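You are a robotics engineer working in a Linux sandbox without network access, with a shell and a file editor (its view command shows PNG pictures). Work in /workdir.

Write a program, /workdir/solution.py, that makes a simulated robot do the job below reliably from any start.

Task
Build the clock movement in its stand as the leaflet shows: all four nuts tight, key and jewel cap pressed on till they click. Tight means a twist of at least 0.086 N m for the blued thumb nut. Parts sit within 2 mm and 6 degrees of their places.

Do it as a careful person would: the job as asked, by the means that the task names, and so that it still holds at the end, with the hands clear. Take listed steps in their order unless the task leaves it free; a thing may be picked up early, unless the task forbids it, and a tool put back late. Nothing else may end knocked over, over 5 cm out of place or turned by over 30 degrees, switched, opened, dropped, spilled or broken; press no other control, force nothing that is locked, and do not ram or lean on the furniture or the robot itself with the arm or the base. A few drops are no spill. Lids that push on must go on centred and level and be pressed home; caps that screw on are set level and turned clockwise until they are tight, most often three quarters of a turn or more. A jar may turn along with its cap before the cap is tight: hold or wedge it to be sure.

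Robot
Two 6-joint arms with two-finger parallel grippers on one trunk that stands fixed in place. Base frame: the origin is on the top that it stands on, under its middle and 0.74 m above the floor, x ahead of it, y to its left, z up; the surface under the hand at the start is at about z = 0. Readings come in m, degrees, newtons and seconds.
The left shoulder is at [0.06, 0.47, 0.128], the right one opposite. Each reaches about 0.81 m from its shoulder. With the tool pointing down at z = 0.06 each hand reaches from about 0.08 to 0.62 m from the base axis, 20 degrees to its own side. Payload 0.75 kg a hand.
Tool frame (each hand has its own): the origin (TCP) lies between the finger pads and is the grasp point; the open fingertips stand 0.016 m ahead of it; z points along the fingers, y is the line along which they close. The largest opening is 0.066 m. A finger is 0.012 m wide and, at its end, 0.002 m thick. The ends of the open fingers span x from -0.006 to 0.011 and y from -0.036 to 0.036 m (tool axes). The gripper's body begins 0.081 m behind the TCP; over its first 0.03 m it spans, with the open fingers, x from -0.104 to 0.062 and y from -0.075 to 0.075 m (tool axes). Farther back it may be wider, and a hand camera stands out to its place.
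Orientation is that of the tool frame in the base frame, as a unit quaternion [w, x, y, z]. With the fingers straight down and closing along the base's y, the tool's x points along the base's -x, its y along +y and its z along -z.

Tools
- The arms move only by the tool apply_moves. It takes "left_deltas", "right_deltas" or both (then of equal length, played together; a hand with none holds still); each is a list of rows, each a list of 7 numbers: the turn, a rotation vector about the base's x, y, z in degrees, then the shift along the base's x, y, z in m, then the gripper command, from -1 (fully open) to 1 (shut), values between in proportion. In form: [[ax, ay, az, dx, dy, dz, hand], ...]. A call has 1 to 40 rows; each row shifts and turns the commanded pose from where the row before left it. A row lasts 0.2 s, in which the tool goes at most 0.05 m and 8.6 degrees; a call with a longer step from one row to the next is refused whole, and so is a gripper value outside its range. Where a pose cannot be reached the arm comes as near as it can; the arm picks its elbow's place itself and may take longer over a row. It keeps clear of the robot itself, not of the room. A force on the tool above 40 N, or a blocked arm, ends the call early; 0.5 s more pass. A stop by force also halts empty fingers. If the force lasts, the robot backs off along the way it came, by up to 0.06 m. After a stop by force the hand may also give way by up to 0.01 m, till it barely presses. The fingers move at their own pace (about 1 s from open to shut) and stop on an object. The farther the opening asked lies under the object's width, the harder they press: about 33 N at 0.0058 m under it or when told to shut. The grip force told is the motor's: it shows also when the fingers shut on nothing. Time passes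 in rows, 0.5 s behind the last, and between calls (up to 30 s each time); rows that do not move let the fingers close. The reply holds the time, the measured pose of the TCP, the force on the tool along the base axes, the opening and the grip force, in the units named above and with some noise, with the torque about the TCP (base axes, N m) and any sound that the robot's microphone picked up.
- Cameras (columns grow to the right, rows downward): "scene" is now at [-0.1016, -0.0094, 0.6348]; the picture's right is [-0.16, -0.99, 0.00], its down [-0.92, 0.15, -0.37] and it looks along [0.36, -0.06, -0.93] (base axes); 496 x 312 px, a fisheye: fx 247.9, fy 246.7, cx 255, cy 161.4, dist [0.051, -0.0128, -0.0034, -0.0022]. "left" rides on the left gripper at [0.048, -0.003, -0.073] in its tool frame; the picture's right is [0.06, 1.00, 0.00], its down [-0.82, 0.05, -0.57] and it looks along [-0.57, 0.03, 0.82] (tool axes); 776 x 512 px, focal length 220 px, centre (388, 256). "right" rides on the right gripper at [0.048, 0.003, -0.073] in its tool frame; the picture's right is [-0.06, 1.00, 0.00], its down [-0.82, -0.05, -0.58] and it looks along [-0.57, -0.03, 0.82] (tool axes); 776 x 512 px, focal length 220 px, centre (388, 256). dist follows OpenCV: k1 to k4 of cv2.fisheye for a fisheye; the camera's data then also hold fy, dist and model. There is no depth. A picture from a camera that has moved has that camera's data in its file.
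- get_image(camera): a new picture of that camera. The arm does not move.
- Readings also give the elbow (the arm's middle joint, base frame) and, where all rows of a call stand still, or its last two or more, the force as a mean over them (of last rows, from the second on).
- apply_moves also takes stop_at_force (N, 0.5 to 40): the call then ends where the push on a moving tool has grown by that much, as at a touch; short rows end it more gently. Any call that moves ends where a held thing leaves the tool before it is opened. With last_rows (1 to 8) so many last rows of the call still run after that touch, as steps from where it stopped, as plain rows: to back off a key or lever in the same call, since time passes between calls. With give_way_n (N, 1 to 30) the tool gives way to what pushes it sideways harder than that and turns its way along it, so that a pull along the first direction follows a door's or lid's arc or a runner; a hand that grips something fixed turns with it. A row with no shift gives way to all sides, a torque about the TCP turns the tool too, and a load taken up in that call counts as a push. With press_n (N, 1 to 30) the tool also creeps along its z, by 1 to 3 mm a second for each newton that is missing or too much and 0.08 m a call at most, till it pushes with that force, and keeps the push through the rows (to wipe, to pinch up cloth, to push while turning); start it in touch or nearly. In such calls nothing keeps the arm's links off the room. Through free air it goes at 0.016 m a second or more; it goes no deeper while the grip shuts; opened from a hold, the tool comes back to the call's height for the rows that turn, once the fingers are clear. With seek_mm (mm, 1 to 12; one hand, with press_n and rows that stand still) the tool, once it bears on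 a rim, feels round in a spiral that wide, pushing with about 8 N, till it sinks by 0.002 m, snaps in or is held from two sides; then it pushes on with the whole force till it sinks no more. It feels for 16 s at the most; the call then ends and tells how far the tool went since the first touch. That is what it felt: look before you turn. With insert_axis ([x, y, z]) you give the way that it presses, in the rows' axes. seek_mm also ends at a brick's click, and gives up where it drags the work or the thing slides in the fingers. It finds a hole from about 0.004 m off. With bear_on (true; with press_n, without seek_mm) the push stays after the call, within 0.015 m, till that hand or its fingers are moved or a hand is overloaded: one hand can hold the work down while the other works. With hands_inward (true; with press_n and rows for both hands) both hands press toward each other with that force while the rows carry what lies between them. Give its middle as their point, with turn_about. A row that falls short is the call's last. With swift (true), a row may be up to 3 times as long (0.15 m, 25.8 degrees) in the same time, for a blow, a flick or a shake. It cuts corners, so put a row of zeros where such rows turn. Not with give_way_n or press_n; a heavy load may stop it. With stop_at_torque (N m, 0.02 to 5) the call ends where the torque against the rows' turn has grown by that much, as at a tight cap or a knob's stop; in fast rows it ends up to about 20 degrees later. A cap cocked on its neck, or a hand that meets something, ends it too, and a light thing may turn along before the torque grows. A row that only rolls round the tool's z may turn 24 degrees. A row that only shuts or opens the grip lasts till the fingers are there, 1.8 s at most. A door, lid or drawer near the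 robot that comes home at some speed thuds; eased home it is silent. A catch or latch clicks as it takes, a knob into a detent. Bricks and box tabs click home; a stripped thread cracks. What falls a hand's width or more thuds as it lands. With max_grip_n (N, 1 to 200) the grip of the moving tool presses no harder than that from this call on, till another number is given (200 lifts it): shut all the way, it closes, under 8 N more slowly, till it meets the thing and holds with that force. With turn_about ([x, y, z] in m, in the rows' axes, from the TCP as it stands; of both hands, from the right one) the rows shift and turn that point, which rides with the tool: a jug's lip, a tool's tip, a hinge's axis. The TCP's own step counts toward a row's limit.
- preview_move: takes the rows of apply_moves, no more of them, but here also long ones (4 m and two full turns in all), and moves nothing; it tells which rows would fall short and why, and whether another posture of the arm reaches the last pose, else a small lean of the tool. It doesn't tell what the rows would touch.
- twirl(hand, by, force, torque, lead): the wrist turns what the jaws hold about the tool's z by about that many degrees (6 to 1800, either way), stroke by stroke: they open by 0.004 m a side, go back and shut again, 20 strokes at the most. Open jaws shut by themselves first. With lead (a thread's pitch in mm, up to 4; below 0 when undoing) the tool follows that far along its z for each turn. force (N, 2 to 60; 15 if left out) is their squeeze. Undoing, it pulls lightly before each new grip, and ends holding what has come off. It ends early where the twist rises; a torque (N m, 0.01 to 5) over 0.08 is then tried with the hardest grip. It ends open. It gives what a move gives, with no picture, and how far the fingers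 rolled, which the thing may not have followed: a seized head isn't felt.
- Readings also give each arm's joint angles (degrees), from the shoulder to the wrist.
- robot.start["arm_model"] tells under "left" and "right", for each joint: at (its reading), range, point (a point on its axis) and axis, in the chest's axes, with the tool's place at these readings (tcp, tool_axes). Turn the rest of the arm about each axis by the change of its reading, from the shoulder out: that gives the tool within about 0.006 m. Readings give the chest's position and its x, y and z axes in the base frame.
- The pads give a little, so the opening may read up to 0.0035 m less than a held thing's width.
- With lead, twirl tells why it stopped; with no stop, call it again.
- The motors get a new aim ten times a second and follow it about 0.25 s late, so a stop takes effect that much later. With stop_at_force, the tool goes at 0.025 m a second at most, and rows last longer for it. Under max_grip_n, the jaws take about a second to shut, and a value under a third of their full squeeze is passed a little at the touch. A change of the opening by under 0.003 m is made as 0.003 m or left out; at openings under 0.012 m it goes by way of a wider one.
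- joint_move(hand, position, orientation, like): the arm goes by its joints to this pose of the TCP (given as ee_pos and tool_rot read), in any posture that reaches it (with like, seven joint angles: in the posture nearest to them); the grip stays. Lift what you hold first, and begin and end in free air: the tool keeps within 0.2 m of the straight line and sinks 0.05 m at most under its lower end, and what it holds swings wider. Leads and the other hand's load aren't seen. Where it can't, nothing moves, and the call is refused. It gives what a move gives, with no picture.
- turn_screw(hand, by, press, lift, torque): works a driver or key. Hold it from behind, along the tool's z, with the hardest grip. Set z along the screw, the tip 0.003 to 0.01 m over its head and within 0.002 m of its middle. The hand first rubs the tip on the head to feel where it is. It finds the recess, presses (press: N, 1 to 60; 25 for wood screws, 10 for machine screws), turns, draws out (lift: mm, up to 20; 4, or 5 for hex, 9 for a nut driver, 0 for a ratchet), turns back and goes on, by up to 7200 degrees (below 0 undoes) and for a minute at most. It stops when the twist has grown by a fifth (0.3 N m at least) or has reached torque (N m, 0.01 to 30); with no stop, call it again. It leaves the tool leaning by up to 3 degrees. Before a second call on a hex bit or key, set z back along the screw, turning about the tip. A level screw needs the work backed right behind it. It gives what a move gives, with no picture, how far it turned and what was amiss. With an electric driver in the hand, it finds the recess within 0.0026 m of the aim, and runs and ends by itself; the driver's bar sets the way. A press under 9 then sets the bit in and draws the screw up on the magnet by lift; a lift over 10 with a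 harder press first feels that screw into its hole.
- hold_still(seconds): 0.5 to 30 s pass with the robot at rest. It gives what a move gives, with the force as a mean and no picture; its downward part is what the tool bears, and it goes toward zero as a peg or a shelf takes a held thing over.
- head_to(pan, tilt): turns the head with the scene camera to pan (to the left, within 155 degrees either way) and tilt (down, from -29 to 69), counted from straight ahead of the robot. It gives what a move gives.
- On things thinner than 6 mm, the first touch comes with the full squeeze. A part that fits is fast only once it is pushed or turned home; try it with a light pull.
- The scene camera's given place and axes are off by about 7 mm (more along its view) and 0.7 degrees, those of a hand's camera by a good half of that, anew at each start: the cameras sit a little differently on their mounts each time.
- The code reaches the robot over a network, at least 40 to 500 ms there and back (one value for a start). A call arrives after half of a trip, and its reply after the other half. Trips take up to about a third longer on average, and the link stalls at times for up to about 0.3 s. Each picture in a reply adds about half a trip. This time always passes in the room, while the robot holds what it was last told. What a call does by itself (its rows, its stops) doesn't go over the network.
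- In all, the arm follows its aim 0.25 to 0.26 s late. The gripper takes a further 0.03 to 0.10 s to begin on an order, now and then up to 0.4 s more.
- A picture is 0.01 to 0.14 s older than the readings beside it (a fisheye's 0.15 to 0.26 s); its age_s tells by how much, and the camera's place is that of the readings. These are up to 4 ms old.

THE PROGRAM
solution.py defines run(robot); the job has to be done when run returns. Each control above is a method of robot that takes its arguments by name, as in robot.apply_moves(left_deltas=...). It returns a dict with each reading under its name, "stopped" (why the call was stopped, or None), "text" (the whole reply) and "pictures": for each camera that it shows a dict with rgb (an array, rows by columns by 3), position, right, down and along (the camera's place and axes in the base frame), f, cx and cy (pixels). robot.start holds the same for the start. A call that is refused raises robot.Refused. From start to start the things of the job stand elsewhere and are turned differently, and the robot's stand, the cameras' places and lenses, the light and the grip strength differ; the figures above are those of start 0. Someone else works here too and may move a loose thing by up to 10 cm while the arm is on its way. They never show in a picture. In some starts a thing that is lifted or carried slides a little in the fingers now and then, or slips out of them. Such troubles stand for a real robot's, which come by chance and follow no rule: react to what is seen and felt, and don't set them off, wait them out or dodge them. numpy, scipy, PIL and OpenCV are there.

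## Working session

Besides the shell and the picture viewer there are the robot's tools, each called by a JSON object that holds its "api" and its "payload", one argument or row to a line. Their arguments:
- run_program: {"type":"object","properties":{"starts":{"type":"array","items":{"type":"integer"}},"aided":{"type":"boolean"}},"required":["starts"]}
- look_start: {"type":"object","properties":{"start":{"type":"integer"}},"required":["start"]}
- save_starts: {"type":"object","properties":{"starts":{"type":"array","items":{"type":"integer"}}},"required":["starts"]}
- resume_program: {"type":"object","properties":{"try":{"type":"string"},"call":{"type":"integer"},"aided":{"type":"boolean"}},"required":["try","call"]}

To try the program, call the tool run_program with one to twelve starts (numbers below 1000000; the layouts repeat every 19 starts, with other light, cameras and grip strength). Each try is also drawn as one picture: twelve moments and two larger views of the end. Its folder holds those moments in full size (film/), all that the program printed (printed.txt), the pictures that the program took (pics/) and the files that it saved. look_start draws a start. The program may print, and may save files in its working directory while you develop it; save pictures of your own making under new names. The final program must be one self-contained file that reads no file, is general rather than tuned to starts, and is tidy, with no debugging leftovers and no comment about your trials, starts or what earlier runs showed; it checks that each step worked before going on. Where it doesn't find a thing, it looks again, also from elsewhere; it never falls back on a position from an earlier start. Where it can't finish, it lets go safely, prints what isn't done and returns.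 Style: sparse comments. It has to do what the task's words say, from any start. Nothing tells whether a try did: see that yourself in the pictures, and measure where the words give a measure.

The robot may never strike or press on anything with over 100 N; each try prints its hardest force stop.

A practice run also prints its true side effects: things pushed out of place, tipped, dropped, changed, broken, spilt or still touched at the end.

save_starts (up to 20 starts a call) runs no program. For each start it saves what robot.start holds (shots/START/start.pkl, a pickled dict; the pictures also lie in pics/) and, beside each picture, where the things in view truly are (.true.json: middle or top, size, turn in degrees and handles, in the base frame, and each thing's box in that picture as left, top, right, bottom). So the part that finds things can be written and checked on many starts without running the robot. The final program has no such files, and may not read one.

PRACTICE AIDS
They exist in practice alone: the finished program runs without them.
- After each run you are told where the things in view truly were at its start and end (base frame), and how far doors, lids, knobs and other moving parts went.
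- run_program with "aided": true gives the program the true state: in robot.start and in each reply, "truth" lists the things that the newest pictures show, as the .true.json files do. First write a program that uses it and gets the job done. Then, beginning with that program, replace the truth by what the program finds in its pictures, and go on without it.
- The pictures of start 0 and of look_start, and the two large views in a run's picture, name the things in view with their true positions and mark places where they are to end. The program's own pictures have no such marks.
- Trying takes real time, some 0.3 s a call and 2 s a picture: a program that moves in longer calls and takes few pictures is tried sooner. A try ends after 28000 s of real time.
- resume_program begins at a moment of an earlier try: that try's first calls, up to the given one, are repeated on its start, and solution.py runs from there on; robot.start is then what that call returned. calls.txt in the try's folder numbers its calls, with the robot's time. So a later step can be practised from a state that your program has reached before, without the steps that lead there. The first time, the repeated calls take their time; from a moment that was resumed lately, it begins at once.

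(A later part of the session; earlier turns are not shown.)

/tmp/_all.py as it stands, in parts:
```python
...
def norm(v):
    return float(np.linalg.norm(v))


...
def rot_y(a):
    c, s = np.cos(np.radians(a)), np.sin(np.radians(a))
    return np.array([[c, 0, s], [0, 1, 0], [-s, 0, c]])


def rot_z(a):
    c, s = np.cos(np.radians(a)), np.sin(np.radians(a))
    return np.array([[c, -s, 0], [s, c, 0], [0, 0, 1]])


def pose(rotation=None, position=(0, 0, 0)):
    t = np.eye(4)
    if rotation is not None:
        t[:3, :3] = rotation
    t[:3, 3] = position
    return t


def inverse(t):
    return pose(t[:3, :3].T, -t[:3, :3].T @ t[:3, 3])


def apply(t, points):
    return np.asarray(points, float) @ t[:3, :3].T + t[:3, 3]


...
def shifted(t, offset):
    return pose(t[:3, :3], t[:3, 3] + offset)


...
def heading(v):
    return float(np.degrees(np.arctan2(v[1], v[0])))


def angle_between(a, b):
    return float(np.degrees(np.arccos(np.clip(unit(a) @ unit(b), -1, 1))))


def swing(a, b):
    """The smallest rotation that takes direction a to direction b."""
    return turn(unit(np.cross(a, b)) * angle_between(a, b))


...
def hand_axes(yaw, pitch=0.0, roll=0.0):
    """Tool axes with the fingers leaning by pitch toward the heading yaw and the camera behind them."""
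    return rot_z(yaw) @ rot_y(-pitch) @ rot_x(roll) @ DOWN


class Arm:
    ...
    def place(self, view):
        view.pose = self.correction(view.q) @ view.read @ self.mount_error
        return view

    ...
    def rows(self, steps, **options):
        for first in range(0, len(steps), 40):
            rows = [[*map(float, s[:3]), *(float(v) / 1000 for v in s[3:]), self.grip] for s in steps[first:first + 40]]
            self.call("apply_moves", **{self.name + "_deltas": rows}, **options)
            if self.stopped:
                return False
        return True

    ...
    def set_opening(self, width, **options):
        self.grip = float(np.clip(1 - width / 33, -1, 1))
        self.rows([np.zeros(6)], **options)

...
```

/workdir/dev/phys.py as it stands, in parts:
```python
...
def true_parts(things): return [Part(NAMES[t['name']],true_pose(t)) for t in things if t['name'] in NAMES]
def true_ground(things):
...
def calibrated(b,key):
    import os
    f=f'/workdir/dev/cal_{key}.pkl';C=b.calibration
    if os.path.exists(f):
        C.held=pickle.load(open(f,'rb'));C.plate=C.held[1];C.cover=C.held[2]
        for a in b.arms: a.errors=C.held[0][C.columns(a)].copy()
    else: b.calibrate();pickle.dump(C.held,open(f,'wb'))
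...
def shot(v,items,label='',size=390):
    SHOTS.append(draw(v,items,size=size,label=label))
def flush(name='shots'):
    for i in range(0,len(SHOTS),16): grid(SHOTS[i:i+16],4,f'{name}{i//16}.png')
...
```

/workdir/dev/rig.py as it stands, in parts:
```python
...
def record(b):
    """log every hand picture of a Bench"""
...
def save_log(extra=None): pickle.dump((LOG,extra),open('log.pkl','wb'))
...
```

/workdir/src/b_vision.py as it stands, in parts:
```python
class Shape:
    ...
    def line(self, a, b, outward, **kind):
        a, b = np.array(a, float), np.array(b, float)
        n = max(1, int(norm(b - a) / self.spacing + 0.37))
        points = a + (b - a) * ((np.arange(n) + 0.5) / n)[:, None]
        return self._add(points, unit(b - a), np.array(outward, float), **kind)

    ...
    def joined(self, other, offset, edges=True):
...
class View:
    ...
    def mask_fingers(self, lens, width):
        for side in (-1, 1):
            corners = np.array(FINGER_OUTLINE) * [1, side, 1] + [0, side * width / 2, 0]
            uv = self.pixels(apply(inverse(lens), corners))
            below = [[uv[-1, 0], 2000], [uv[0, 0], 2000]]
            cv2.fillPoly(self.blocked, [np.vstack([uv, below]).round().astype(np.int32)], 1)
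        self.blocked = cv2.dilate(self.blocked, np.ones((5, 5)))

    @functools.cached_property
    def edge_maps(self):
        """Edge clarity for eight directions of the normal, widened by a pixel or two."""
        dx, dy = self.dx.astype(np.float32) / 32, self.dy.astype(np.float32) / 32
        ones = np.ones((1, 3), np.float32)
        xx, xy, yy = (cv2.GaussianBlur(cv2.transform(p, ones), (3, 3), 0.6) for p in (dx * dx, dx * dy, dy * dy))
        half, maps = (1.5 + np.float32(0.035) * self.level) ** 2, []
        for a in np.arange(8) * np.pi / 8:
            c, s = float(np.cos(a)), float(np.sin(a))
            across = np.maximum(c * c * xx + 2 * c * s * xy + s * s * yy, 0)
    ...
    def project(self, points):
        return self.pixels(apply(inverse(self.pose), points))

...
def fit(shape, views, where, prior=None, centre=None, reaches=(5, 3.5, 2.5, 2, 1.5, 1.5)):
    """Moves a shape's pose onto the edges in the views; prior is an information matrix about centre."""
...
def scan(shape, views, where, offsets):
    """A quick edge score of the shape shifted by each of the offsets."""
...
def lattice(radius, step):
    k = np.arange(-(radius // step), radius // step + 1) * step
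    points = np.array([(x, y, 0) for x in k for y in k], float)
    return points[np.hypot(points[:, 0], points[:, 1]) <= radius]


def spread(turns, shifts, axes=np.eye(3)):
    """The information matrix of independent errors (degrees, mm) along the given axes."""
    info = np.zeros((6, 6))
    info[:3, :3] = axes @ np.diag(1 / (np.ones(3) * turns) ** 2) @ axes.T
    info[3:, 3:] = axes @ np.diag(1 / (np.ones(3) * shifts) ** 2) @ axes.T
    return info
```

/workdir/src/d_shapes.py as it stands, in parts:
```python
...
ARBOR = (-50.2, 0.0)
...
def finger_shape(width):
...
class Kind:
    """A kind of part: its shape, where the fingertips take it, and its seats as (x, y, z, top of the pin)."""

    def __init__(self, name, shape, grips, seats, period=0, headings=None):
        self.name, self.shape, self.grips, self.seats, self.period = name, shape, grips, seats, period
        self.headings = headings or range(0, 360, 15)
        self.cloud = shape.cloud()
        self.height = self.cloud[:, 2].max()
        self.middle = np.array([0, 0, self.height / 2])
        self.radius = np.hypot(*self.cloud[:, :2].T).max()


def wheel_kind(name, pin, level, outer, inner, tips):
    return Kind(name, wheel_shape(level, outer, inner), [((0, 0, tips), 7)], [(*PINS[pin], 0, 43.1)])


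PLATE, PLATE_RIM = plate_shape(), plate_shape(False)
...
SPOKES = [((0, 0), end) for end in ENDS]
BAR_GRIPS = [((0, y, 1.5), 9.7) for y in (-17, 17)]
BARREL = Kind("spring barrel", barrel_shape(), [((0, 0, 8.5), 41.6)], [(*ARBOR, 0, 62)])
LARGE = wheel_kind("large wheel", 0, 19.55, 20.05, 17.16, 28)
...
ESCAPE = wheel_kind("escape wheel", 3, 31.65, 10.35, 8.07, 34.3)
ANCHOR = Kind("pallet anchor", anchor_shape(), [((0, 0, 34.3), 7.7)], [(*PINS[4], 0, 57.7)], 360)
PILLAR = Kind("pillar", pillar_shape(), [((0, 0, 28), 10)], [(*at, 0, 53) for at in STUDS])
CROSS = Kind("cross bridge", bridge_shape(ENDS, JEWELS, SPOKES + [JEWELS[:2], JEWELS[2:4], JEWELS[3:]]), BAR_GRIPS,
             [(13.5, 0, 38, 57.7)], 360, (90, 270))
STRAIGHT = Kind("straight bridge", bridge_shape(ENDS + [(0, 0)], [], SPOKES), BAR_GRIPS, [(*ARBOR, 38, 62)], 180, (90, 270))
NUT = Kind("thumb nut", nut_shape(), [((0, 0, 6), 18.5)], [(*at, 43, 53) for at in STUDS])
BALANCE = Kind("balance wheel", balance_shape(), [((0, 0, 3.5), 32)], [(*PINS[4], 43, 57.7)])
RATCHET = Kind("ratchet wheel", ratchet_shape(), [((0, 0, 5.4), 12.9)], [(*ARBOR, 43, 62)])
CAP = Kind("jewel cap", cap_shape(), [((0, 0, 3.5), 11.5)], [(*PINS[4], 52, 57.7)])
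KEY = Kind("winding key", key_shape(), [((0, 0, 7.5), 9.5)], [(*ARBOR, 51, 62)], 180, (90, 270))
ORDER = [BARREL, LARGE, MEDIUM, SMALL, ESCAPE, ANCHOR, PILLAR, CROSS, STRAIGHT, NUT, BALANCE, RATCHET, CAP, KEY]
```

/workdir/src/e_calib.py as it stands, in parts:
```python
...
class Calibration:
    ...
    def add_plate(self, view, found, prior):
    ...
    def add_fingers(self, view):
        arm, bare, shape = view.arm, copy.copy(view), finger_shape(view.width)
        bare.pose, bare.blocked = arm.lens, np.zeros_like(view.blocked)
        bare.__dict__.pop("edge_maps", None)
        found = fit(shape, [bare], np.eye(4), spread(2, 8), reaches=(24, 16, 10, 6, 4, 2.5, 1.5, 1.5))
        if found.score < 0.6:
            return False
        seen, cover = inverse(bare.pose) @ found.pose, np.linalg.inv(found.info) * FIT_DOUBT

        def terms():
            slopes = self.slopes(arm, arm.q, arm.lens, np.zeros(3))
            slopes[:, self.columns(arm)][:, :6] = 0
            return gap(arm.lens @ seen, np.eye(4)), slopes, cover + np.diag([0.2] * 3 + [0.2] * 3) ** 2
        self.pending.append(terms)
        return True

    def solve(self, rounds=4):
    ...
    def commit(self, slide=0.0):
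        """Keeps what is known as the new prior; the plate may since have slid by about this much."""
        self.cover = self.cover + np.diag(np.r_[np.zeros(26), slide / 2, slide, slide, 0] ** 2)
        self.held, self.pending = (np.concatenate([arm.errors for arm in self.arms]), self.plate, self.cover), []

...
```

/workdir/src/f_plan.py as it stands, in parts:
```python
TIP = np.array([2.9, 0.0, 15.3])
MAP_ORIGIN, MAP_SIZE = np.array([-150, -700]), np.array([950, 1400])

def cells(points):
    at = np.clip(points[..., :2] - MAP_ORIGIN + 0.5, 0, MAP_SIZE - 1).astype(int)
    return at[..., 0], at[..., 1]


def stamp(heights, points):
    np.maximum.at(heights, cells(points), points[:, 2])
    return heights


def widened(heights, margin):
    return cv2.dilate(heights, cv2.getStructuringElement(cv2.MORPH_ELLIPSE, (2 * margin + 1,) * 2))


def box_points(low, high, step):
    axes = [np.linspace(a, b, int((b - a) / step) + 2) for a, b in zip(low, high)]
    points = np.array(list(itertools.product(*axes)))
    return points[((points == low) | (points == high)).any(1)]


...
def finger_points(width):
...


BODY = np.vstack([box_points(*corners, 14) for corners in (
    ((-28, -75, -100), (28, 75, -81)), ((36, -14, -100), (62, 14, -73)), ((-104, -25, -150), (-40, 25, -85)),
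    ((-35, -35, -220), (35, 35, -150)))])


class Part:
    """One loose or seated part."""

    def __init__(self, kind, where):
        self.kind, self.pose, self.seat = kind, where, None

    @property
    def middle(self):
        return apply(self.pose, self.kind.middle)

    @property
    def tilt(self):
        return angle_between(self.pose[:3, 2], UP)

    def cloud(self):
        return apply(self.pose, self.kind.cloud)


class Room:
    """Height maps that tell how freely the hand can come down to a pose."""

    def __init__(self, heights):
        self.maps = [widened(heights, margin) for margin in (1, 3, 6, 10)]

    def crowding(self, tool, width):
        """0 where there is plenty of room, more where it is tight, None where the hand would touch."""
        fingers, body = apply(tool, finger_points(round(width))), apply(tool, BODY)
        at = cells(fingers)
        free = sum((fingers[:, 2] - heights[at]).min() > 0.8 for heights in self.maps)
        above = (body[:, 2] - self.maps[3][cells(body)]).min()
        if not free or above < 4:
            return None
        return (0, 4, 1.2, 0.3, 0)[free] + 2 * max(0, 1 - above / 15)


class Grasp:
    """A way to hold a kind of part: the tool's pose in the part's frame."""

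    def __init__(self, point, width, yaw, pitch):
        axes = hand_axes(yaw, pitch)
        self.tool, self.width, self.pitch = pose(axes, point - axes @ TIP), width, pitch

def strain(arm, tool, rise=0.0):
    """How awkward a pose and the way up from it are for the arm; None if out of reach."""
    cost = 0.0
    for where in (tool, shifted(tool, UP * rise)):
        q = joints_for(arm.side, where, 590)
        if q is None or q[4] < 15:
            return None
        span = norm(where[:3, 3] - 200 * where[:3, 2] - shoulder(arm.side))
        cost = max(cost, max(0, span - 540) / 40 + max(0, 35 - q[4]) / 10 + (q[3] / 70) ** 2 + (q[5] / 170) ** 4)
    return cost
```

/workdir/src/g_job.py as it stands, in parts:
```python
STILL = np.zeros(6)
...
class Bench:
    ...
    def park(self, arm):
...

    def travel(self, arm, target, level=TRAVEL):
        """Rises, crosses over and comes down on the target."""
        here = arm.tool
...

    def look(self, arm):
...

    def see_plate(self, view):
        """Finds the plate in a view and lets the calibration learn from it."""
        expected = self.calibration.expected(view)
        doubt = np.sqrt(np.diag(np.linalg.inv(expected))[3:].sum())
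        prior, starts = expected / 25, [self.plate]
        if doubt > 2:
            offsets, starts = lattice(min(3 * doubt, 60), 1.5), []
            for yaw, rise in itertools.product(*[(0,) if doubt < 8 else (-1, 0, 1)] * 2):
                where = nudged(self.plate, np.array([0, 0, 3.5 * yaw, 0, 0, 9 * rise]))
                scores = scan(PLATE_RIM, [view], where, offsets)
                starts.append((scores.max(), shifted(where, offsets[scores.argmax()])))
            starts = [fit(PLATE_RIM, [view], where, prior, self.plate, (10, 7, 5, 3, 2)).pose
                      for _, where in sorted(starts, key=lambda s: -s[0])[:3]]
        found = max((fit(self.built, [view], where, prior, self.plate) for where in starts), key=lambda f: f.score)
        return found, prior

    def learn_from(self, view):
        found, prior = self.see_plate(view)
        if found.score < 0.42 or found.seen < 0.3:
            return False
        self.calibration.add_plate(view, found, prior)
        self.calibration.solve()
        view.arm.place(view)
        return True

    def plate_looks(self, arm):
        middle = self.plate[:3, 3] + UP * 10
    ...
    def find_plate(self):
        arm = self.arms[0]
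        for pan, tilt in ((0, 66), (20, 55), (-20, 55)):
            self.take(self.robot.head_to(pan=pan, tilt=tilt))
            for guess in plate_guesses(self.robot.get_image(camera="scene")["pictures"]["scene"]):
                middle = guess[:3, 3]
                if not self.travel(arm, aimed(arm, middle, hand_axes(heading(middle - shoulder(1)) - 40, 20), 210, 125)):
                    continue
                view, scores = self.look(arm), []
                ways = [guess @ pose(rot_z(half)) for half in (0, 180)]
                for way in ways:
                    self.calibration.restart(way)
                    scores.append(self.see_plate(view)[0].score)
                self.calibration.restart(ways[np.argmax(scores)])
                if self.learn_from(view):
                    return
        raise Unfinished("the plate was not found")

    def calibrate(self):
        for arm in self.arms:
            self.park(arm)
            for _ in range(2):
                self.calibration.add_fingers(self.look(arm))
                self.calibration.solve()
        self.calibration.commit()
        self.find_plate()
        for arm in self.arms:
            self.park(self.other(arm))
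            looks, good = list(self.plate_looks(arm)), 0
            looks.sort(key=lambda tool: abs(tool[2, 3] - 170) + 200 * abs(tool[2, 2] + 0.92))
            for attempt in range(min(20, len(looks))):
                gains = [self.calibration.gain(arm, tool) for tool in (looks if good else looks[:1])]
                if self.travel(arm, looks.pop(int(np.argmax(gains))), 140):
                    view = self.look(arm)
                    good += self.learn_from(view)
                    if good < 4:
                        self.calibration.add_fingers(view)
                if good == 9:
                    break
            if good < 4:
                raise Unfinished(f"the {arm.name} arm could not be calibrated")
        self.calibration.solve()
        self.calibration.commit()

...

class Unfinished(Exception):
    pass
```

View /workdir/v/a.png

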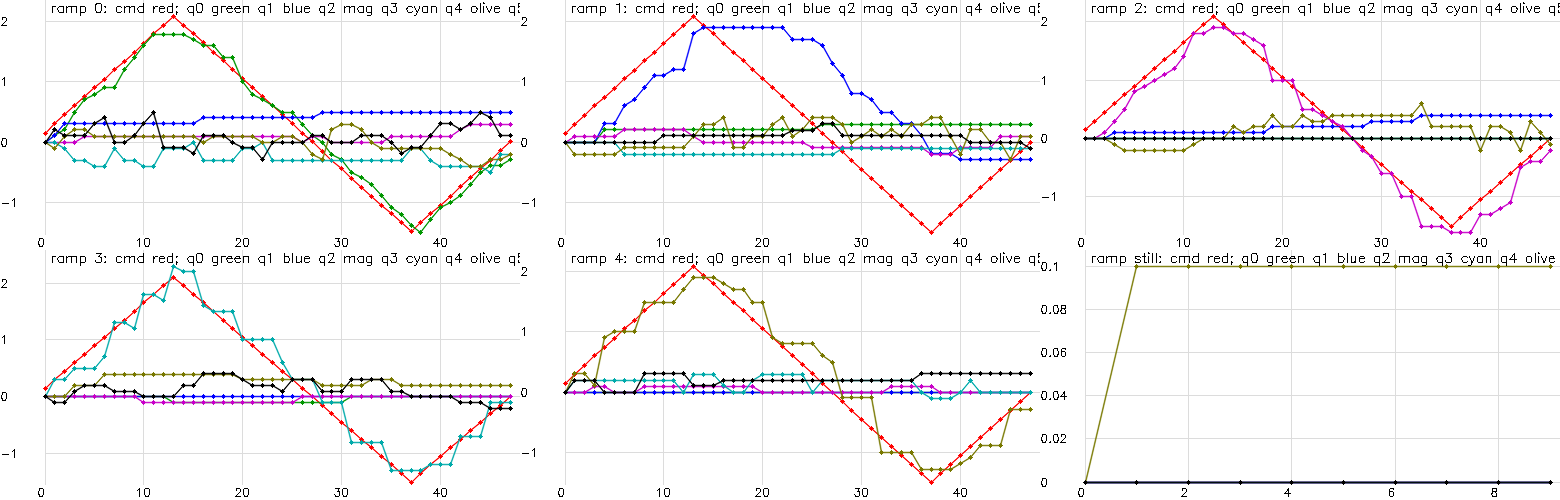

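```bash
cd /workdir; python - <<'EOF'
import re
def sub(f,a,b):
    s=open(f).read();assert a in s,(f,a);open(f,'w').write(s.replace(a,b,1))
sub('src/b_vision.py','''    @functools.cached_property
    def edge_maps''','''    def altered(self, where, blocked):
        other = copy.copy(self)
        other.pose, other.blocked = where, blocked
        other.__dict__.pop("edge_maps", None)
        return other

    def without(self, points):
        """The same view with whatever these points cover left out."""
        cover = np.zeros_like(self.blocked)
        cv2.fillConvexPoly(cover, cv2.convexHull(self.project(points).clip(-2000, 2000).astype(np.int32)), 1)
        return self.altered(self.pose, self.blocked | cv2.dilate(cover, np.ones((7, 7))))

    @functools.cached_property
    def edge_maps''')
sub('src/e_calib.py','''        arm, bare, shape = view.arm, copy.copy(view), finger_shape(view.width)
        bare.pose, bare.blocked = arm.lens, np.zeros_like(view.blocked)
        bare.__dict__.pop("edge_maps", None)
''','''        arm, shape = view.arm, finger_shape(view.width)
        bare = view.altered(arm.lens, np.zeros_like(view.blocked))
''')
sub('src/g_job.py','''    def learn_from(self, view):
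        found, prior = self.see_plate(view)
        if found.score < 0.42 or found.seen < 0.3:
            return False
        self.calibration.add_plate(view, found, prior)
        self.calibration.solve()
        view.arm.place(view)
        return True
''','''    def learn_from(self, view):
        """Improves the calibration and returns the plate's pose as this view has it, or None."""
        found, prior = self.see_plate(view)
        if found.score < 0.42 or found.seen < 0.2:
            return None
        seen = inverse(view.pose) @ found.pose
        self.calibration.add_plate(view, found, prior)
        self.calibration.solve()
        return view.arm.place(view).pose @ seen
''')
sub('src/g_job.py','''        """Finds the plate in a view and lets the calibration learn from it."""
''','')
sub('src/g_job.py','if self.learn_from(view):','if self.learn_from(view) is not None:')
sub('src/g_job.py','good += self.learn_from(view)','good += self.learn_from(view) is not None')
sub('src/g_job.py','''class Unfinished(Exception):
    pass
''','''class Unfinished(Exception):
    pass


class Mishap(Exception):
    pass
''')
s=open('src/f_plan.py').read()
a=s.index('class Part:');b=s.index('def strain(')
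s=s[:a]+'''class Part:
    """One loose or seated part."""

    def __init__(self, kind, where):
        self.kind, self.pose, self.seat = kind, where, None

    @property
    def middle(self):
        return apply(self.pose, self.kind.middle)

    @property
    def tilt(self):
        return angle_between(self.pose[:3, 2], UP)

    def cloud(self):
        return apply(self.pose, self.kind.cloud)

    def squared(self):
        """Its pose, with a round part spun so that its y lies level."""
        if self.kind.period:
            return self.pose
        return pose(rot_z(heading(self.pose[:3, 2]) * (self.tilt > 3)) @ rot_y(self.tilt * (self.tilt > 3)), self.pose[:3, 3])


class Room:
    """Height maps that tell how freely the hand can come down to a pose."""

    def __init__(self, heights):
        self.maps = [widened(heights, margin) for margin in (1, 3, 6, 10)]

    def crowding(self, tool, width):
        """0 where there is plenty of room, more where it is tight, None where the hand would touch."""
        fingers, body = apply(tool, finger_points(round(width))), apply(tool, BODY)
        at = cells(fingers)
        free = sum((fingers[:, 2] - heights[at]).min() > 0.8 for heights in self.maps)
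        above = (body[:, 2] - self.maps[3][cells(body)]).min()
        if not free or above < 4:
            return None
        return (0, 4, 1.2, 0.3, 0)[free] + 2 * max(0, 1 - above / 15)


def straddles(tool, width, heights):
    fingers = apply(tool, finger_points(round(width)))
    return (fingers[:, 2] - heights[cells(fingers)]).min() > 0


class Grasp:
    """A way to hold a kind of part: the tool's pose in the part's frame."""

    def __init__(self, grip, yaw, pitch):
        self.point, self.width, self.cost = np.array(grip[0], float), grip[1], grip[2] + abs(pitch - 10) / 20
        axes = hand_axes(yaw, pitch)
        self.tool, self.yaw, self.pitch = pose(axes, self.point - axes @ TIP), yaw, pitch


'''+s[b:]+'''

class Site:
    """A part at a pose among other things, and the cost of holding it there."""

    def __init__(self, kind, where, room, rise):
        self.pose, self.room, self.rise = where, room, rise
        self.own = stamp(np.full(MAP_SIZE, -99, np.float32), apply(where, kind.cloud))

    def cost(self, arm, grasp, spin=0):
        tool = self.pose @ pose(rot_z(spin)) @ grasp.tool
        effort = strain(arm, tool, self.rise) if tool[2, 2] < -0.5 else None
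        if effort is not None:
            for play, extra in PLAYS:
                crowding = self.room.crowding(tool, grasp.width + play)
                if crowding is not None and straddles(tool, grasp.width + play, self.own):
                    yield effort + crowding + extra, play, spin

    def best(self, arm, grasp, spins=(0,)):
        """The least cost with its play of the fingers and its spin of the part."""
        return min((option for spin in spins for option in self.cost(arm, grasp, spin)), default=(np.inf, 0, 0))


class Plan:
    def __init__(self, arm, grasp, take, put, where):
        self.arm, self.grasp, self.cost = arm, grasp, grasp.cost + take[0] + put[0]
        self.opening, self.release = grasp.width + take[1], grasp.width + put[1]
        self.goal, self.spin = where, put[2]


def plans(arms, kind, source, goal, spins):
    """All the ways to take a part from one site to another, cheapest first."""
    found = []
    for arm, grip, pitch in itertools.product(arms, kind.grips, PITCHES):
        grasps = [Grasp(grip, yaw, pitch) for yaw in kind.headings]
        takes = [(source.best(arm, grasp), grasp) for grasp in grasps]
        takes = sorted((pair for pair in takes if pair[0][0] < np.inf), key=lambda pair: pair[0])
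        for take, grasp in takes if kind.period else takes[:1]:
            found.append(Plan(arm, grasp, take, goal.best(arm, grasp, spins), goal.pose))
    return sorted((plan for plan in found if plan.cost < np.inf), key=lambda plan: plan.cost)
'''
s=s.replace('MAP_ORIGIN, MAP_SIZE =','PITCHES = (-45, -35, -22, -10, 0, 10, 20, 32, 42, 52)\nPLAYS = ((14, 0), (8, 0.8))\nMAP_ORIGIN, MAP_SIZE =')
open('src/f_plan.py','w').write(s)
s=open('src/d_shapes.py').read()
s=s.replace('[((0, 0, tips), 7)]','[((0, 0, tips), 7, 0)]').replace('((0, y, 1.5), 9.7)','((0, y, 1.5), 9.7, 0)').replace('((0, 0, 8.5), 41.6)','((0, 0, 7), 41.6, 0)')
s=s.replace('((0, 0, 34.3), 7.7)','((0, 0, 34.3), 7.7, 0), ((0, 0, 20), 7.7, 2)').replace('((0, 0, 28), 10)','((0, 0, 28), 10, 0)').replace('((0, 0, 6), 18.5)','((0, 0, 6), 18.5, 0)')
s=s.replace('((0, 0, 3.5), 32)','((0, 0, 3.5), 32, 0)').replace('((0, 0, 5.4), 12.9)','((0, 0, 5.4), 12.9, 0)').replace('((0, 0, 3.5), 11.5)','((0, 0, 3.5), 11.5, 0)').replace('((0, 0, 7.5), 9.5)','((0, 0, 7.5), 9.5, 0)')
s=s.replace('''where the fingertips take it, and its seats as (x, y, z, top of the pin)."""''','''its grips as (fingertips' place, width, cost) and seats as (x, y, z, top of the pin)."""''')
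s=s.replace('''        self.radius = np.hypot(*self.cloud[:, :2].T).max()
''','''        self.radius = np.hypot(*self.cloud[:, :2].T).max()
        self.spins = range(0, 360, period or 15)
''')
open('src/d_shapes.py','w').write(s)
EOF
cat > src/h_hand.py <<'EOF'
PECKS = [(0, 0), (0, 0), (0.9, 0), (-0.9, 0), (0, 0.9), (0, -0.9), (1.6, 0), (-1.6, 0)]


def note(*words):
    print(*words)


class Hold:
    """A part in the fingers and its pose in the tool's frame."""

    def __init__(self, plan, part):
        self.plan, self.arm, self.part, self.kind = plan, plan.arm, part, part.kind
        self.pose, self.score = inverse(self.arm.tool) @ part.pose, 0.0

    @property
    def where(self):
        return self.arm.tool @ self.pose

    def check(self):
        if self.arm.width < self.plan.grasp.width - 4.5:
            self.part.pose = self.where
            raise Mishap(f"the {self.kind.name} is not in the fingers")

    def follow(self, view):
        """Measures the part's pose in the fingers anew."""
        self.check()
        near, shape = view.altered(self.arm.lens, view.blocked), self.kind.shape
        found = fit(shape, [near], self.pose, spread((0.7, 1.5, 1), 0.3), reaches=(3, 2.5, 2, 1.5, 1.5))
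        moved = norm(gap(found.pose, self.pose) * [0.3, 0.3, 0.3, 1, 1, 1])
        if moved > 0.9 or found.score < max(0.85 * self.score, 0.45):
            offsets, starts = lattice(9, 0.6)[:, [0, 2, 1]], []
            for lean in range(-30, 31, 5):
                where = pose(None, TIP) @ pose(rot_y(lean), -rot_y(lean) @ TIP) @ self.pose
                scores = scan(shape, [near], where, offsets)
                starts.append((scores.max(), shifted(where, offsets[scores.argmax()])))
            starts = [found.pose] + [where for _, where in sorted(starts, key=lambda s: -s[0])[:4]]
            loose = max((fit(shape, [near], where, spread((2, 5, 3), (3, 0.5, 3))) for where in starts), key=lambda f: f.score)
            found = loose if loose.score > found.score + 0.02 else found
        note('   follow', round(found.score, 2), gap(found.pose, self.pose).round(1))
        self.pose, self.score = found.pose, found.score

    def tool_for(self, where):
        """The tool's pose that puts the part there; a round part may be spun."""
        planned = where @ pose(rot_z(self.plan.spin))
        if self.kind.period:
            return planned @ inverse(self.pose)
        axes = (planned @ self.plan.grasp.tool @ self.pose)[:3, :3]
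        return pose(swing(axes[:, 2], where[:3, 2]) @ axes, where[:3, 3]) @ inverse(self.pose)


class Descent:
    """Lowers a hand in small steps and tells from the motors' effort when it bears on something."""

    def __init__(self, arm):
        self.arm, self.free = arm, []

    @property
    def load(self):
        return self.arm.force[2] - np.median(self.free[-4:]) if self.free else 0.0

    def step(self, miss, down, gain=0.55, clear=False):
        step, before = np.r_[miss[:5] * gain, -down], self.arm.read[2, 3]
        n = int(abs(down) / 2) + 1
        self.arm.rows([step / n] * n + [STILL])
        if clear and before - self.arm.read[2, 3] > 0.7:
            self.free.append(self.arm.force[2])

    def reach(self, target, aside=0.8, above=0.6, tries=12):
        """Comes down on a pose from a little above it."""
        for _ in range(tries):
            miss = gap(target, self.arm.tool)
            height, centred = -miss[5], norm(miss[3:5]) < aside and norm(miss[:3]) < 1.2
            if centred and height < above or self.load > 8:
                break
            down = 0 if height < above or height < 4 and norm(miss[3:5]) > 2 else min(0.6 * height + 0.4, 6)
            self.step(miss, down, clear=height > 3)
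        return gap(target, self.arm.tool)

    def ease(self):
        if self.load > 3:
            self.step(STILL, -min(self.load, 10))


class Hands(Bench):
    """Taking parts, putting them on their pins, tightening and pressing."""

    def __init__(self, robot):
        super().__init__(robot)
        self.parts, self.ground = [], np.zeros(MAP_SIZE, np.float32)

    def room(self, without=None):
        heights = stamp(self.ground.copy(), apply(self.plate, STAND))
        for part in self.parts:
            if part is not without:
                stamp(heights, part.cloud())
        return Room(heights)

    def seat_pose(self, seat, plate=None):
        return (self.plate if plate is None else plate) @ pose(None, seat[:3])

    def sight(self, part, views, reach):
        """Finds a loose part again near where it was."""
        shape, offsets = part.kind.shape, lattice(reach, 0.8)
        start = shifted(part.pose, offsets[scan(shape, views, part.pose, offsets).argmax()])
        prior = spread((0.3, 0.3, 4), (10, 10, 1)) if part.tilt < 3 else spread(3, (10, 10, 2))
        found = fit(shape, views, start, prior)
        note('   sight', round(found.score, 2), gap(found.pose, part.pose).round(1))
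        if found.score < 0.42:
            raise Mishap(f"the {part.kind.name} is not where it was")
        part.pose = found.pose

    def pick(self, part, plan):
        arm, grasp = plan.arm, plan.grasp
        part.pose = part.squared()
        clear = part.cloud()[:, 2].max() - apply(part.pose, grasp.point)[2]
        self.park(self.other(arm))
        arm.grip = -1.0
        if not self.travel(arm, shifted(part.pose @ grasp.tool, UP * (clear + 40))):
            raise Mishap(f"the {part.kind.name} was not reached")
        views = [self.look(arm)]
        self.sight(part, views, 12)
        arm.line(shifted(part.pose @ grasp.tool, UP * (clear + 10)), speed=8)
        views.append(self.look(arm))
        self.sight(part, views, 2)
        target = part.pose @ grasp.tool
        arm.set_opening(plan.opening)
        descent = Descent(arm)
        descent.reach(shifted(target, UP * (clear + 2)), 1.5, 3)
        miss = descent.reach(target)
        note('   reach', miss.round(1), round(descent.load, 1))
        descent.ease()
        arm.set_opening(0)
        hold = Hold(plan, part)
        hold.check()
        arm.line(shifted(arm.tool, UP * 45), speed=8)
        hold.follow(self.look(arm))
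        return hold

    def aim(self, hold):
        """Measures the held part and the plate in one picture."""
        view = self.look(hold.arm)
        hold.follow(view)
        plate = self.learn_from(view.without(apply(hold.where, hold.kind.cloud)))
        if plate is None:
            raise Mishap("the plate was not seen")
        return plate

    def thread(self, hold, seat):
        """Pecks at the pin's top until the part has gone over it; returns the seat as it is seen from here."""
        arm, rise = hold.arm, seat[3] - seat[2]
        if not self.travel(arm, hold.tool_for(shifted(self.seat_pose(seat), UP * (rise + 22))), 175):
            hold.check()
            raise Mishap("the plate was not reached")
        self.calibration.commit(0.7)
        for offset in PECKS:
            descent = Descent(arm)
            for height in (8, 3):
                goal = self.seat_pose(seat, self.aim(hold))
                goal = shifted(goal, rot_z(heading(arm.tool[:3, 0])) @ [*offset, 0])
                descent.reach(hold.tool_for(goal @ pose(None, UP * (rise + height))), 1.0, 1.5)
            for _ in range(24):
                hold.check()
                depth = rise - (inverse(goal) @ hold.where)[2, 3]
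                miss = gap(hold.tool_for(goal @ pose(None, UP * (rise - depth))), arm.tool)
                note('   peck', round(depth, 1), miss.round(1), round(descent.load, 1))
                if depth > hold.kind.entry:
                    return goal, descent
                if descent.load > 7:
                    break
                descent.step(miss, 1.6 * (norm(miss[3:5]) < 0.8 or depth > 0.5), 0.5, depth < -2)
            arm.line(shifted(arm.tool, UP * 22), speed=6)
        raise Mishap(f"the {hold.kind.name} did not go on its pin")

    def lower(self, hold, goal, descent):
        """Lowers the part till it bears; returns how far it still stands above its seat."""
        for _ in range(16):
            height = (inverse(goal) @ hold.where)[2, 3]
            note('   lower', (inverse(goal) @ hold.where)[:3, 3].round(1), round(descent.load, 1), hold.arm.force)
            if descent.load > 9 or height < 0.3:
                break
            descent.step(STILL, np.clip(height, 2, 7))
        descent.ease()
        return height

    def let_go(self, hold):
        arm = hold.arm
        hold.part.pose = hold.where
        arm.set_opening(hold.plan.release)
        arm.line(shifted(arm.tool, UP * 45), speed=7)
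        arm.set_opening(66)
EOF
python - <<'EOF'
def sub(f,a,b):
    s=open(f).read();assert a in s,(f,a);open(f,'w').write(s.replace(a,b,1))
sub('/workdir/src/f_plan.py','''class Part:''','''STAND = np.vstack([PLATE.cloud(), box_points((-88, -50, 0), (88, 50, 0), 0.7)])


class Part:''')
sub('/workdir/src/f_plan.py','''(35, 35, -150)))])


STAND''','''(35, 35, -150)))])
STAND''')
sub('/workdir/src/d_shapes.py','period=0, headings=None):','period=0, headings=None, entry=3.0):')
sub('/workdir/src/d_shapes.py','''        self.headings = headings or range(0, 360, 15)
''','''        self.headings, self.entry = headings or range(0, 360, 15), entry
''')
sub('/workdir/src/d_shapes.py','[(13.5, 0, 38, 57.7)], 360, (90, 270))','[(13.5, 0, 38, 57.7)], 360, (90, 270), 7.5)')
sub('/workdir/src/d_shapes.py','[(*ARBOR, 38, 62)], 180, (90, 270))','[(*ARBOR, 38, 62)], 180, (90, 270), 12)')
EOF
cat >> dev/phys.py <<'EOF'
def seated_fit(b,arm,kind,seat,spin=0):
    v=b.look(arm);P=b.learn_from(v);S=b.seat_pose(seat,P)@pose(rot_z(spin));res=[]
    for h in np.arange(-2,seat[3]-seat[2]+1,2.):
        G=fit(kind.shape,[v],shifted(S,UP*h),spread([1,1,5],[.3,.3,1.5]),reaches=(2.5,2,1.5,1.5));res.append((G.score,h,G))
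    G=max(res,key=lambda r:r[0])[2];print('  seated',P is not None,round(G.score,2),gap(inverse(S)@G.pose,np.eye(4)).round(1),'others',np.round([r[0] for r in res][::3],2))
    shot(v,[(kind.shape,G.pose)],kind.name);return G
def dev_job(robot,key,done=0):
    b=Hands(robot);record(b);calibrated(b,key)
    things=pickle.load(open(f'/workdir/runs/009_start{key}/log.pkl','rb'))[1];b.parts=true_parts(things);b.ground=true_ground(things)
    steps=[(k,s) for k in ORDER for s in k.seats]
    return b,steps
def choose(b,kind,seat):
    best=[]
    for part in b.parts:
        if part.kind is kind and part.seat is None:
            room=b.room(part)
            P=plans(b.arms,kind,Site(kind,part.squared(),room,60),Site(kind,b.seat_pose(seat),room,70),kind.spins)
            if P: best.append((P[0].cost,part,P[0]))
    return min(best,key=lambda k:k[0])[1:]
def mark(b,part,seat):
    part.seat=seat;part.pose=b.seat_pose(seat);b.built=b.built.joined(part.kind.shape,seat[:3],False)
EOF
cat > solution.py <<'EOF'
import sys; sys.path.insert(0,'/workdir/dev')
from phys import *
def run(robot):
    b,steps=dev_job(robot,6)
    try:
      for kind,seat in steps[:12]:
        t=time.time();part,plan=choose(b,kind,seat);arm=plan.arm
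        print(kind.name,arm.name,round(plan.cost,1),plan.grasp.pitch,plan.opening,plan.release,round(time.time()-t,1))
        hold=b.pick(part,plan);goal,d=b.thread(hold,seat);b.lower(hold,goal,d);b.let_go(hold)
        seated_fit(b,arm,kind,seat,plan.spin);mark(b,part,seat)
    finally: save_log();flush()
EOF
python - <<'EOF'
import sys; sys.path.insert(0,'/workdir/dev')
from phys import *
print([ (t['name'],t['centre'],t['tilt']) for t in pickle.load(open('/workdir/runs/009_start6/log.pkl','rb'))[1] if t['name'] in ('blued thumb nut','jewel cap','winding key')])
EOF
```

```text
[('blued thumb nut', [0.477, -0.168, 0.006], 0), ('blued thumb nut', [0.23, -0.293, 0.014], 0), ('blued thumb nut', [0.437, -0.211, 0.006], 0), ('blued thumb nut', [0.363, -0.362, 0.006], 0), ('winding key', [0.126, 0.18, 0.005], 91), ('jewel cap', [0.432, -0.166, 0.004], 0)]
```

{"api": "run_program", "payload": {
  "starts": [6]
}}

```text
start 6: the program ran to its end; ended at 789 s after 621 calls; force stops 0; side effects: none; picture: runs/012_start6/film.png
truly, at the start (base frame, m): spring barrel middle [0.13, 0.078, 0.01], turned 97.0 degrees; large clock wheel middle [0.189, 0.347, 0.019], turned -147.0 degrees; medium clock wheel middle [0.385, 0.195, 0.027], turned 103.0 degrees; small clock wheel middle [0.192, 0.188, 0.019], turned -75.0 degrees; escape wheel middle [0.437, 0.308, 0.019], turned -173.0 degrees; pallet anchor middle [0.451, 0.102, 0.019], turned 8.0 degrees; brass pillar middle [0.191, -0.201, 0.027], turned 103.0 degrees; brass pillar middle [0.516, -0.23, 0.019], turned -1.0 degrees; brass pillar middle [0.317, -0.135, 0.019], turned -55.0 degrees; brass pillar middle [0.404, -0.3, 0.019], turned 13.0 degrees; straight bridge middle [0.447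, 0.036, 0.02], turned -95.0 degrees; cross bridge middle [0.438, -0.061, 0.021], turned -95.0 degrees; ratchet wheel middle [0.358, 0.011, 0.004], turned -97.0 degrees; balance wheel middle [0.477, 0.18, 0.005], turned 83.0 degrees; blued thumb nut middle [0.477, -0.168, 0.006], turned -55.0 degrees; blued thumb nut middle [0.23, -0.293, 0.014], turned -10.0 degrees
truly, at the end (base frame, m): spring barrel middle [0.29, 0.05, 0.034], turned 128.0 degrees; large clock wheel middle [0.29, 0.022, 0.043], turned 133.0 degrees; medium clock wheel middle [0.29, -0.002, 0.043], turned 94.0 degrees; small clock wheel middle [0.29, -0.024, 0.043], turned -80.0 degrees; escape wheel middle [0.29, -0.043, 0.043], turned 170.0 degrees; pallet anchor middle [0.29, -0.058, 0.043], turned -94.0 degrees; brass pillar middle [0.257, -0.013, 0.043], turned 102.0 degrees; brass pillar middle [0.257, 0.051, 0.043], turned 38.0 degrees; straight bridge middle [0.29, 0.05, 0.065], turned -90.0 degrees; cross bridge middle [0.29, -0.02, 0.065], turned -90.0 degrees; ratchet wheel middle [0.358, 0.011, 0.004], turned -97.0 degrees; balance wheel middle [0.477, 0.18, 0.005], turned 83.0 degrees; blued thumb nut middle [0.477, -0.168, 0.006], turned -55.0 degrees; blued thumb nut middle [0.23, -0.293, 0.014], turned -10.0 degrees; blued thumb nut middle [0.437, -0.211, 0.006], turned 112.0 degrees; blued thumb nut middle [0.363, -0.362, 0.006], turned 47.0 degrees
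  0.  33.9] 2.7 [-0.2  0.8  6. ]
   lower [ 0.   0.1 27.4] 1.3 [-0.4  0.3  4.6]
   lower [ 0.5 -0.2 19.3] 1.4 [2.8 3.3 4.7]
   lower [ 0.5 -0.1 12.7] 0.2 [0.4 0.9 3.5]
   lower [ 0.4 -0.2  5.6] 1.1 [1.6 2.3 4.4]
   lower [ 0.1  0.1 -0.3] 1.4 [0.4 1.8 4.7]
  seated True 0.54 [ 0.9 -0.3  0.  -0.2 -0.2  0.5] others [0.52 0.31 0.21 0.16 0.14 0.07 0.12 0.09 0.07 0.07]
cross bridge right 0.5 10 23.7 23.7 0.1
   sight 0.51 [ 0.1 -0.  -0.7 -2.1 -0.8 -0.1]
   sight 0.51 [ 0.1  0.1 -0.  -0.2 -0.   0.3]
   reach [ 0.4 -0.2 -0.   0.2  0.6  1.3] -2.4
   follow 0.48 [ 0.2  0.   0.3 -0.9  0.5  0.6]
   follow 0.48 [-0.3 -0.3 -0.1  0.1 -0.1  0.2]
   follow 0.47 [-0.   0.3 -0.1 -0.2  0.  -0. ]
   peck -0.1 [-0.1  0.1 -0.2  0.  -0.3  0. ] 2.0
   peck 0.1 [-0.1  0.1 -0.2  0.1 -0.4  0. ] 0.7
   peck 0.3 [-0.1  0.1 -0.2  0.1 -0.4  0. ] 3.0
   peck 2.1 [-0.1 -0.  -0.3  0.  -0.2 -0. ] 3.4
   peck 2.4 [-0.2 -0.  -0.2 -0.1 -0.2 -0. ] 3.6
   peck 5.1 [-0.1 -0.  -0.2  0.2  0.6 -0. ] 2.6
   peck 5.4 [-0.3 -0.   0.2 -0.1  0.6 -0. ] 3.0
   peck 6.5 [-0.   0.2  0.1 -0.4  0.6  0.1] 2.1
   peck 9.8 [ 0.3  0.1  0.2 -0.4  0.7  0. ] 2.4
   lower [0.9 0.4 9.9] 2.4 [ 0.1 -1.4  3.1]
   lower [0.6 0.5 4.5] 4.4 [ 0.5 -0.1  5.1]
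   lower [0.8 0.2 0.5] 4.6 [-0.3 -0.7  5.3]
   lower [ 0.7  0.2 -0.4] 9.8 [ 0.4  1.  10.4]
  seated True 0.45 [ 0.6  0.4  0.2  0.4 -0.2  0. ] others [0.45 0.27 0.15 0.14]
straight bridge left 0.8 20 23.7 23.7 0.1
   sight 0.61 [ 0.   0.3 -0.9 -2.5 -2.6  0. ]
   sight 0.62 [ 0.   0.4  0.  -0.8  0.1  0.9]
   reach [-0.3 -0.6 -0.4  2.  -1.9  2.7] -3.0
   follow 0.52 [ 0.4 -2.2 -0.3  0.1  1.2  0. ]
   follow 0.5 [ 0.1  0.  -0.1  0.   0.1  0. ]
   follow 0.53 [-0.1 -0.1  0.1  0.  -0.   0. ]
   peck -4.4 [ 0.   0.1  0.  -0.2  0.   0. ] 0.1
   peck -3.2 [ 0.   0.1  0.  -0.1  0.1  0. ] -0.1
   peck -2.1 [ 0.   0.1  0.  -0.3  0.1  0. ] 0.5
   peck 0.0 [ 0.1 -0.1 -0.1  0.2 -0.5 -0. ] 0.0
   peck 1.7 [-0.1 -0.1  0.   0.3 -0.4 -0. ] 0.4
   peck 3.5 [-0.1 -0.1  0.   0.2 -0.  -0. ] 0.1
   peck 4.8 [-0.1 -0.1  0.   0.2 -0.3 -0. ] 0.5
   peck 6.2 [ 0.  -0.1  0.   0.2 -0.5 -0. ] -0.4
   peck 9.0 [-0.2 -0.1  0.1  0.2 -0.2 -0. ] -1.8
   peck 10.2 [-0.1 -0.1  0.1  0.1  0.4 -0. ] -0.4
   peck 12.0 [ 0.1  0.1 -0.  -0.5  0.3  0.1] -0.4
   lower [ 0.3  0.5 12. ] -0.4 [ 0.5 -1.9  3.7]
   lower [0.5 0.2 5.8] 1.1 [-1.   0.6  5.2]
   lower [0.4 0.1 0.3] 2.8 [ 0.  -0.6  6.9]
   lower [0.5 0.2 0.3] 5.9 [-1.2 -1.5 10. ]
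  seated True 0.52 [-0.4  0.4  0.3  0.3  0.   0.3] others [0.52 0.29 0.17 0.14 0.13]
```

```bash
cd /workdir; grep -v -E "peck|lower|sight|follow" runs/012_start6/printed.txt | cut -c1-110; grep -c peck runs/012_start6/printed.txt; grep peck runs/012_start6/printed.txt | awk '$NF>6' ; tail -3 runs/012_start6/calls.txt
```

```text
spring barrel left 0.3 10 55.6 55.6 0.4
   reach [-0.2  0.3 -0.2 -0.5 -0.1 -0.6] 0.6
  seated True 0.53 [-0.4 -0.6  0.  -0.1  0.1  0.2] others [0.52 0.5  0.14 0.12 0.09 0.05 0.04 0.03 0.08 0.07 0
large wheel left 1.0 0 21 21 0.2
   reach [ 0.   0.1 -0.  -0.3  0.5 -0.4] 0.2
  seated True 0.7 [-0.3 -0.2  0.   0.2 -0.   0.6] others [0.7  0.7  0.22 0.12 0.09 0.09 0.06 0.09]
medium wheel left 0.3 10 21 21 0.2
   reach [-0.1 -0.3 -0.  -0.1 -0.   1.6] -0.7
  seated True 0.56 [-0.3  0.1  0.  -0.2 -0.1  0.7] others [0.56 0.56 0.14 0.09 0.07 0.15 0.14 0.13]
small wheel left 0.6 10 21 21 0.2
   reach [ 0.1 -0.   0.2 -0.4  0.7  0. ] -0.2
  seated True 0.54 [-0.6 -0.3  0.  -0.1  0.   1. ] others [0.54 0.26 0.11 0.1  0.08 0.1  0.18 0.14]
escape wheel left 0.9 20 21 21 0.2
   reach [ 0.   0.5 -0.  -0.   0.3 -0.6] -0.8
  seated True 0.44 [-0.4 -0.5  0.1 -0.  -0.   0.6] others [0.44 0.25 0.2  0.08 0.14 0.17 0.13 0.12]
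pallet anchor left 1.2 20 21.7 21.7 0.2
   reach [-0.  -0.2  0.   0.1  0.1  0.7] 1.2
  seated True 0.44 [-0.  -0.3 -2.6 -0.  -0.   0.5] others [0.29 0.18 0.16 0.12 0.08 0.07 0.05 0.03 0.02 0.   0
pillar right 0.8 10 24 24 0.7
   reach [-0.   0.2 -0.3 -0.1  0.1 -0.1] 0.1
  seated True 0.52 [ 0.  -0.5  0.  -0.2 -0.   0.6] others [0.51 0.33 0.15 0.16 0.15 0.11 0.09 0.06 0.01 0.01]
pillar right 1.7 20 24 24 0.5
   reach [-0.1 -0.   0.2 -0.1  0.   0.1] 0.4
  seated True 0.61 [-0.  -0.2  0.  -0.  -0.  -0.4] others [0.61 0.27 0.14 0.22 0.1  0.04 0.14 0.06 0.09 0.06]
pillar right 0.3 10 24 24 0.5
   reach [ 0.1 -0.2 -0.1  0.6  0.1  0.7] -3.5
  seated True 0.56 [-0.1 -0.2  0.  -0.1 -0.2  0.9] others [0.56 0.27 0.16 0.23 0.2  0.3  0.24 0.25 0.19 0.12]
pillar right 0.3 10 24 24 0.2
   reach [-0.1 -0.1  0.1 -0.1  0.1  0.1] 0.3
  seated True 0.54 [ 0.9 -0.3  0.  -0.2 -0.2  0.5] others [0.52 0.31 0.21 0.16 0.14 0.07 0.12 0.09 0.07 0.07]
cross bridge right 0.5 10 23.7 23.7 0.1
   reach [ 0.4 -0.2 -0.   0.2  0.6  1.3] -2.4
  seated True 0.45 [ 0.6  0.4  0.2  0.4 -0.2  0. ] others [0.45 0.27 0.15 0.14]
straight bridge left 0.8 20 23.7 23.7 0.1
   reach [-0.3 -0.6 -0.4  2.  -1.9  2.7] -3.0
  seated True 0.52 [-0.4  0.4  0.3  0.3  0.   0.3] others [0.52 0.29 0.17 0.14 0.13]
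115
619 788.1 s apply_moves
620 789.1 s apply_moves
621 789.2 s get_image
```

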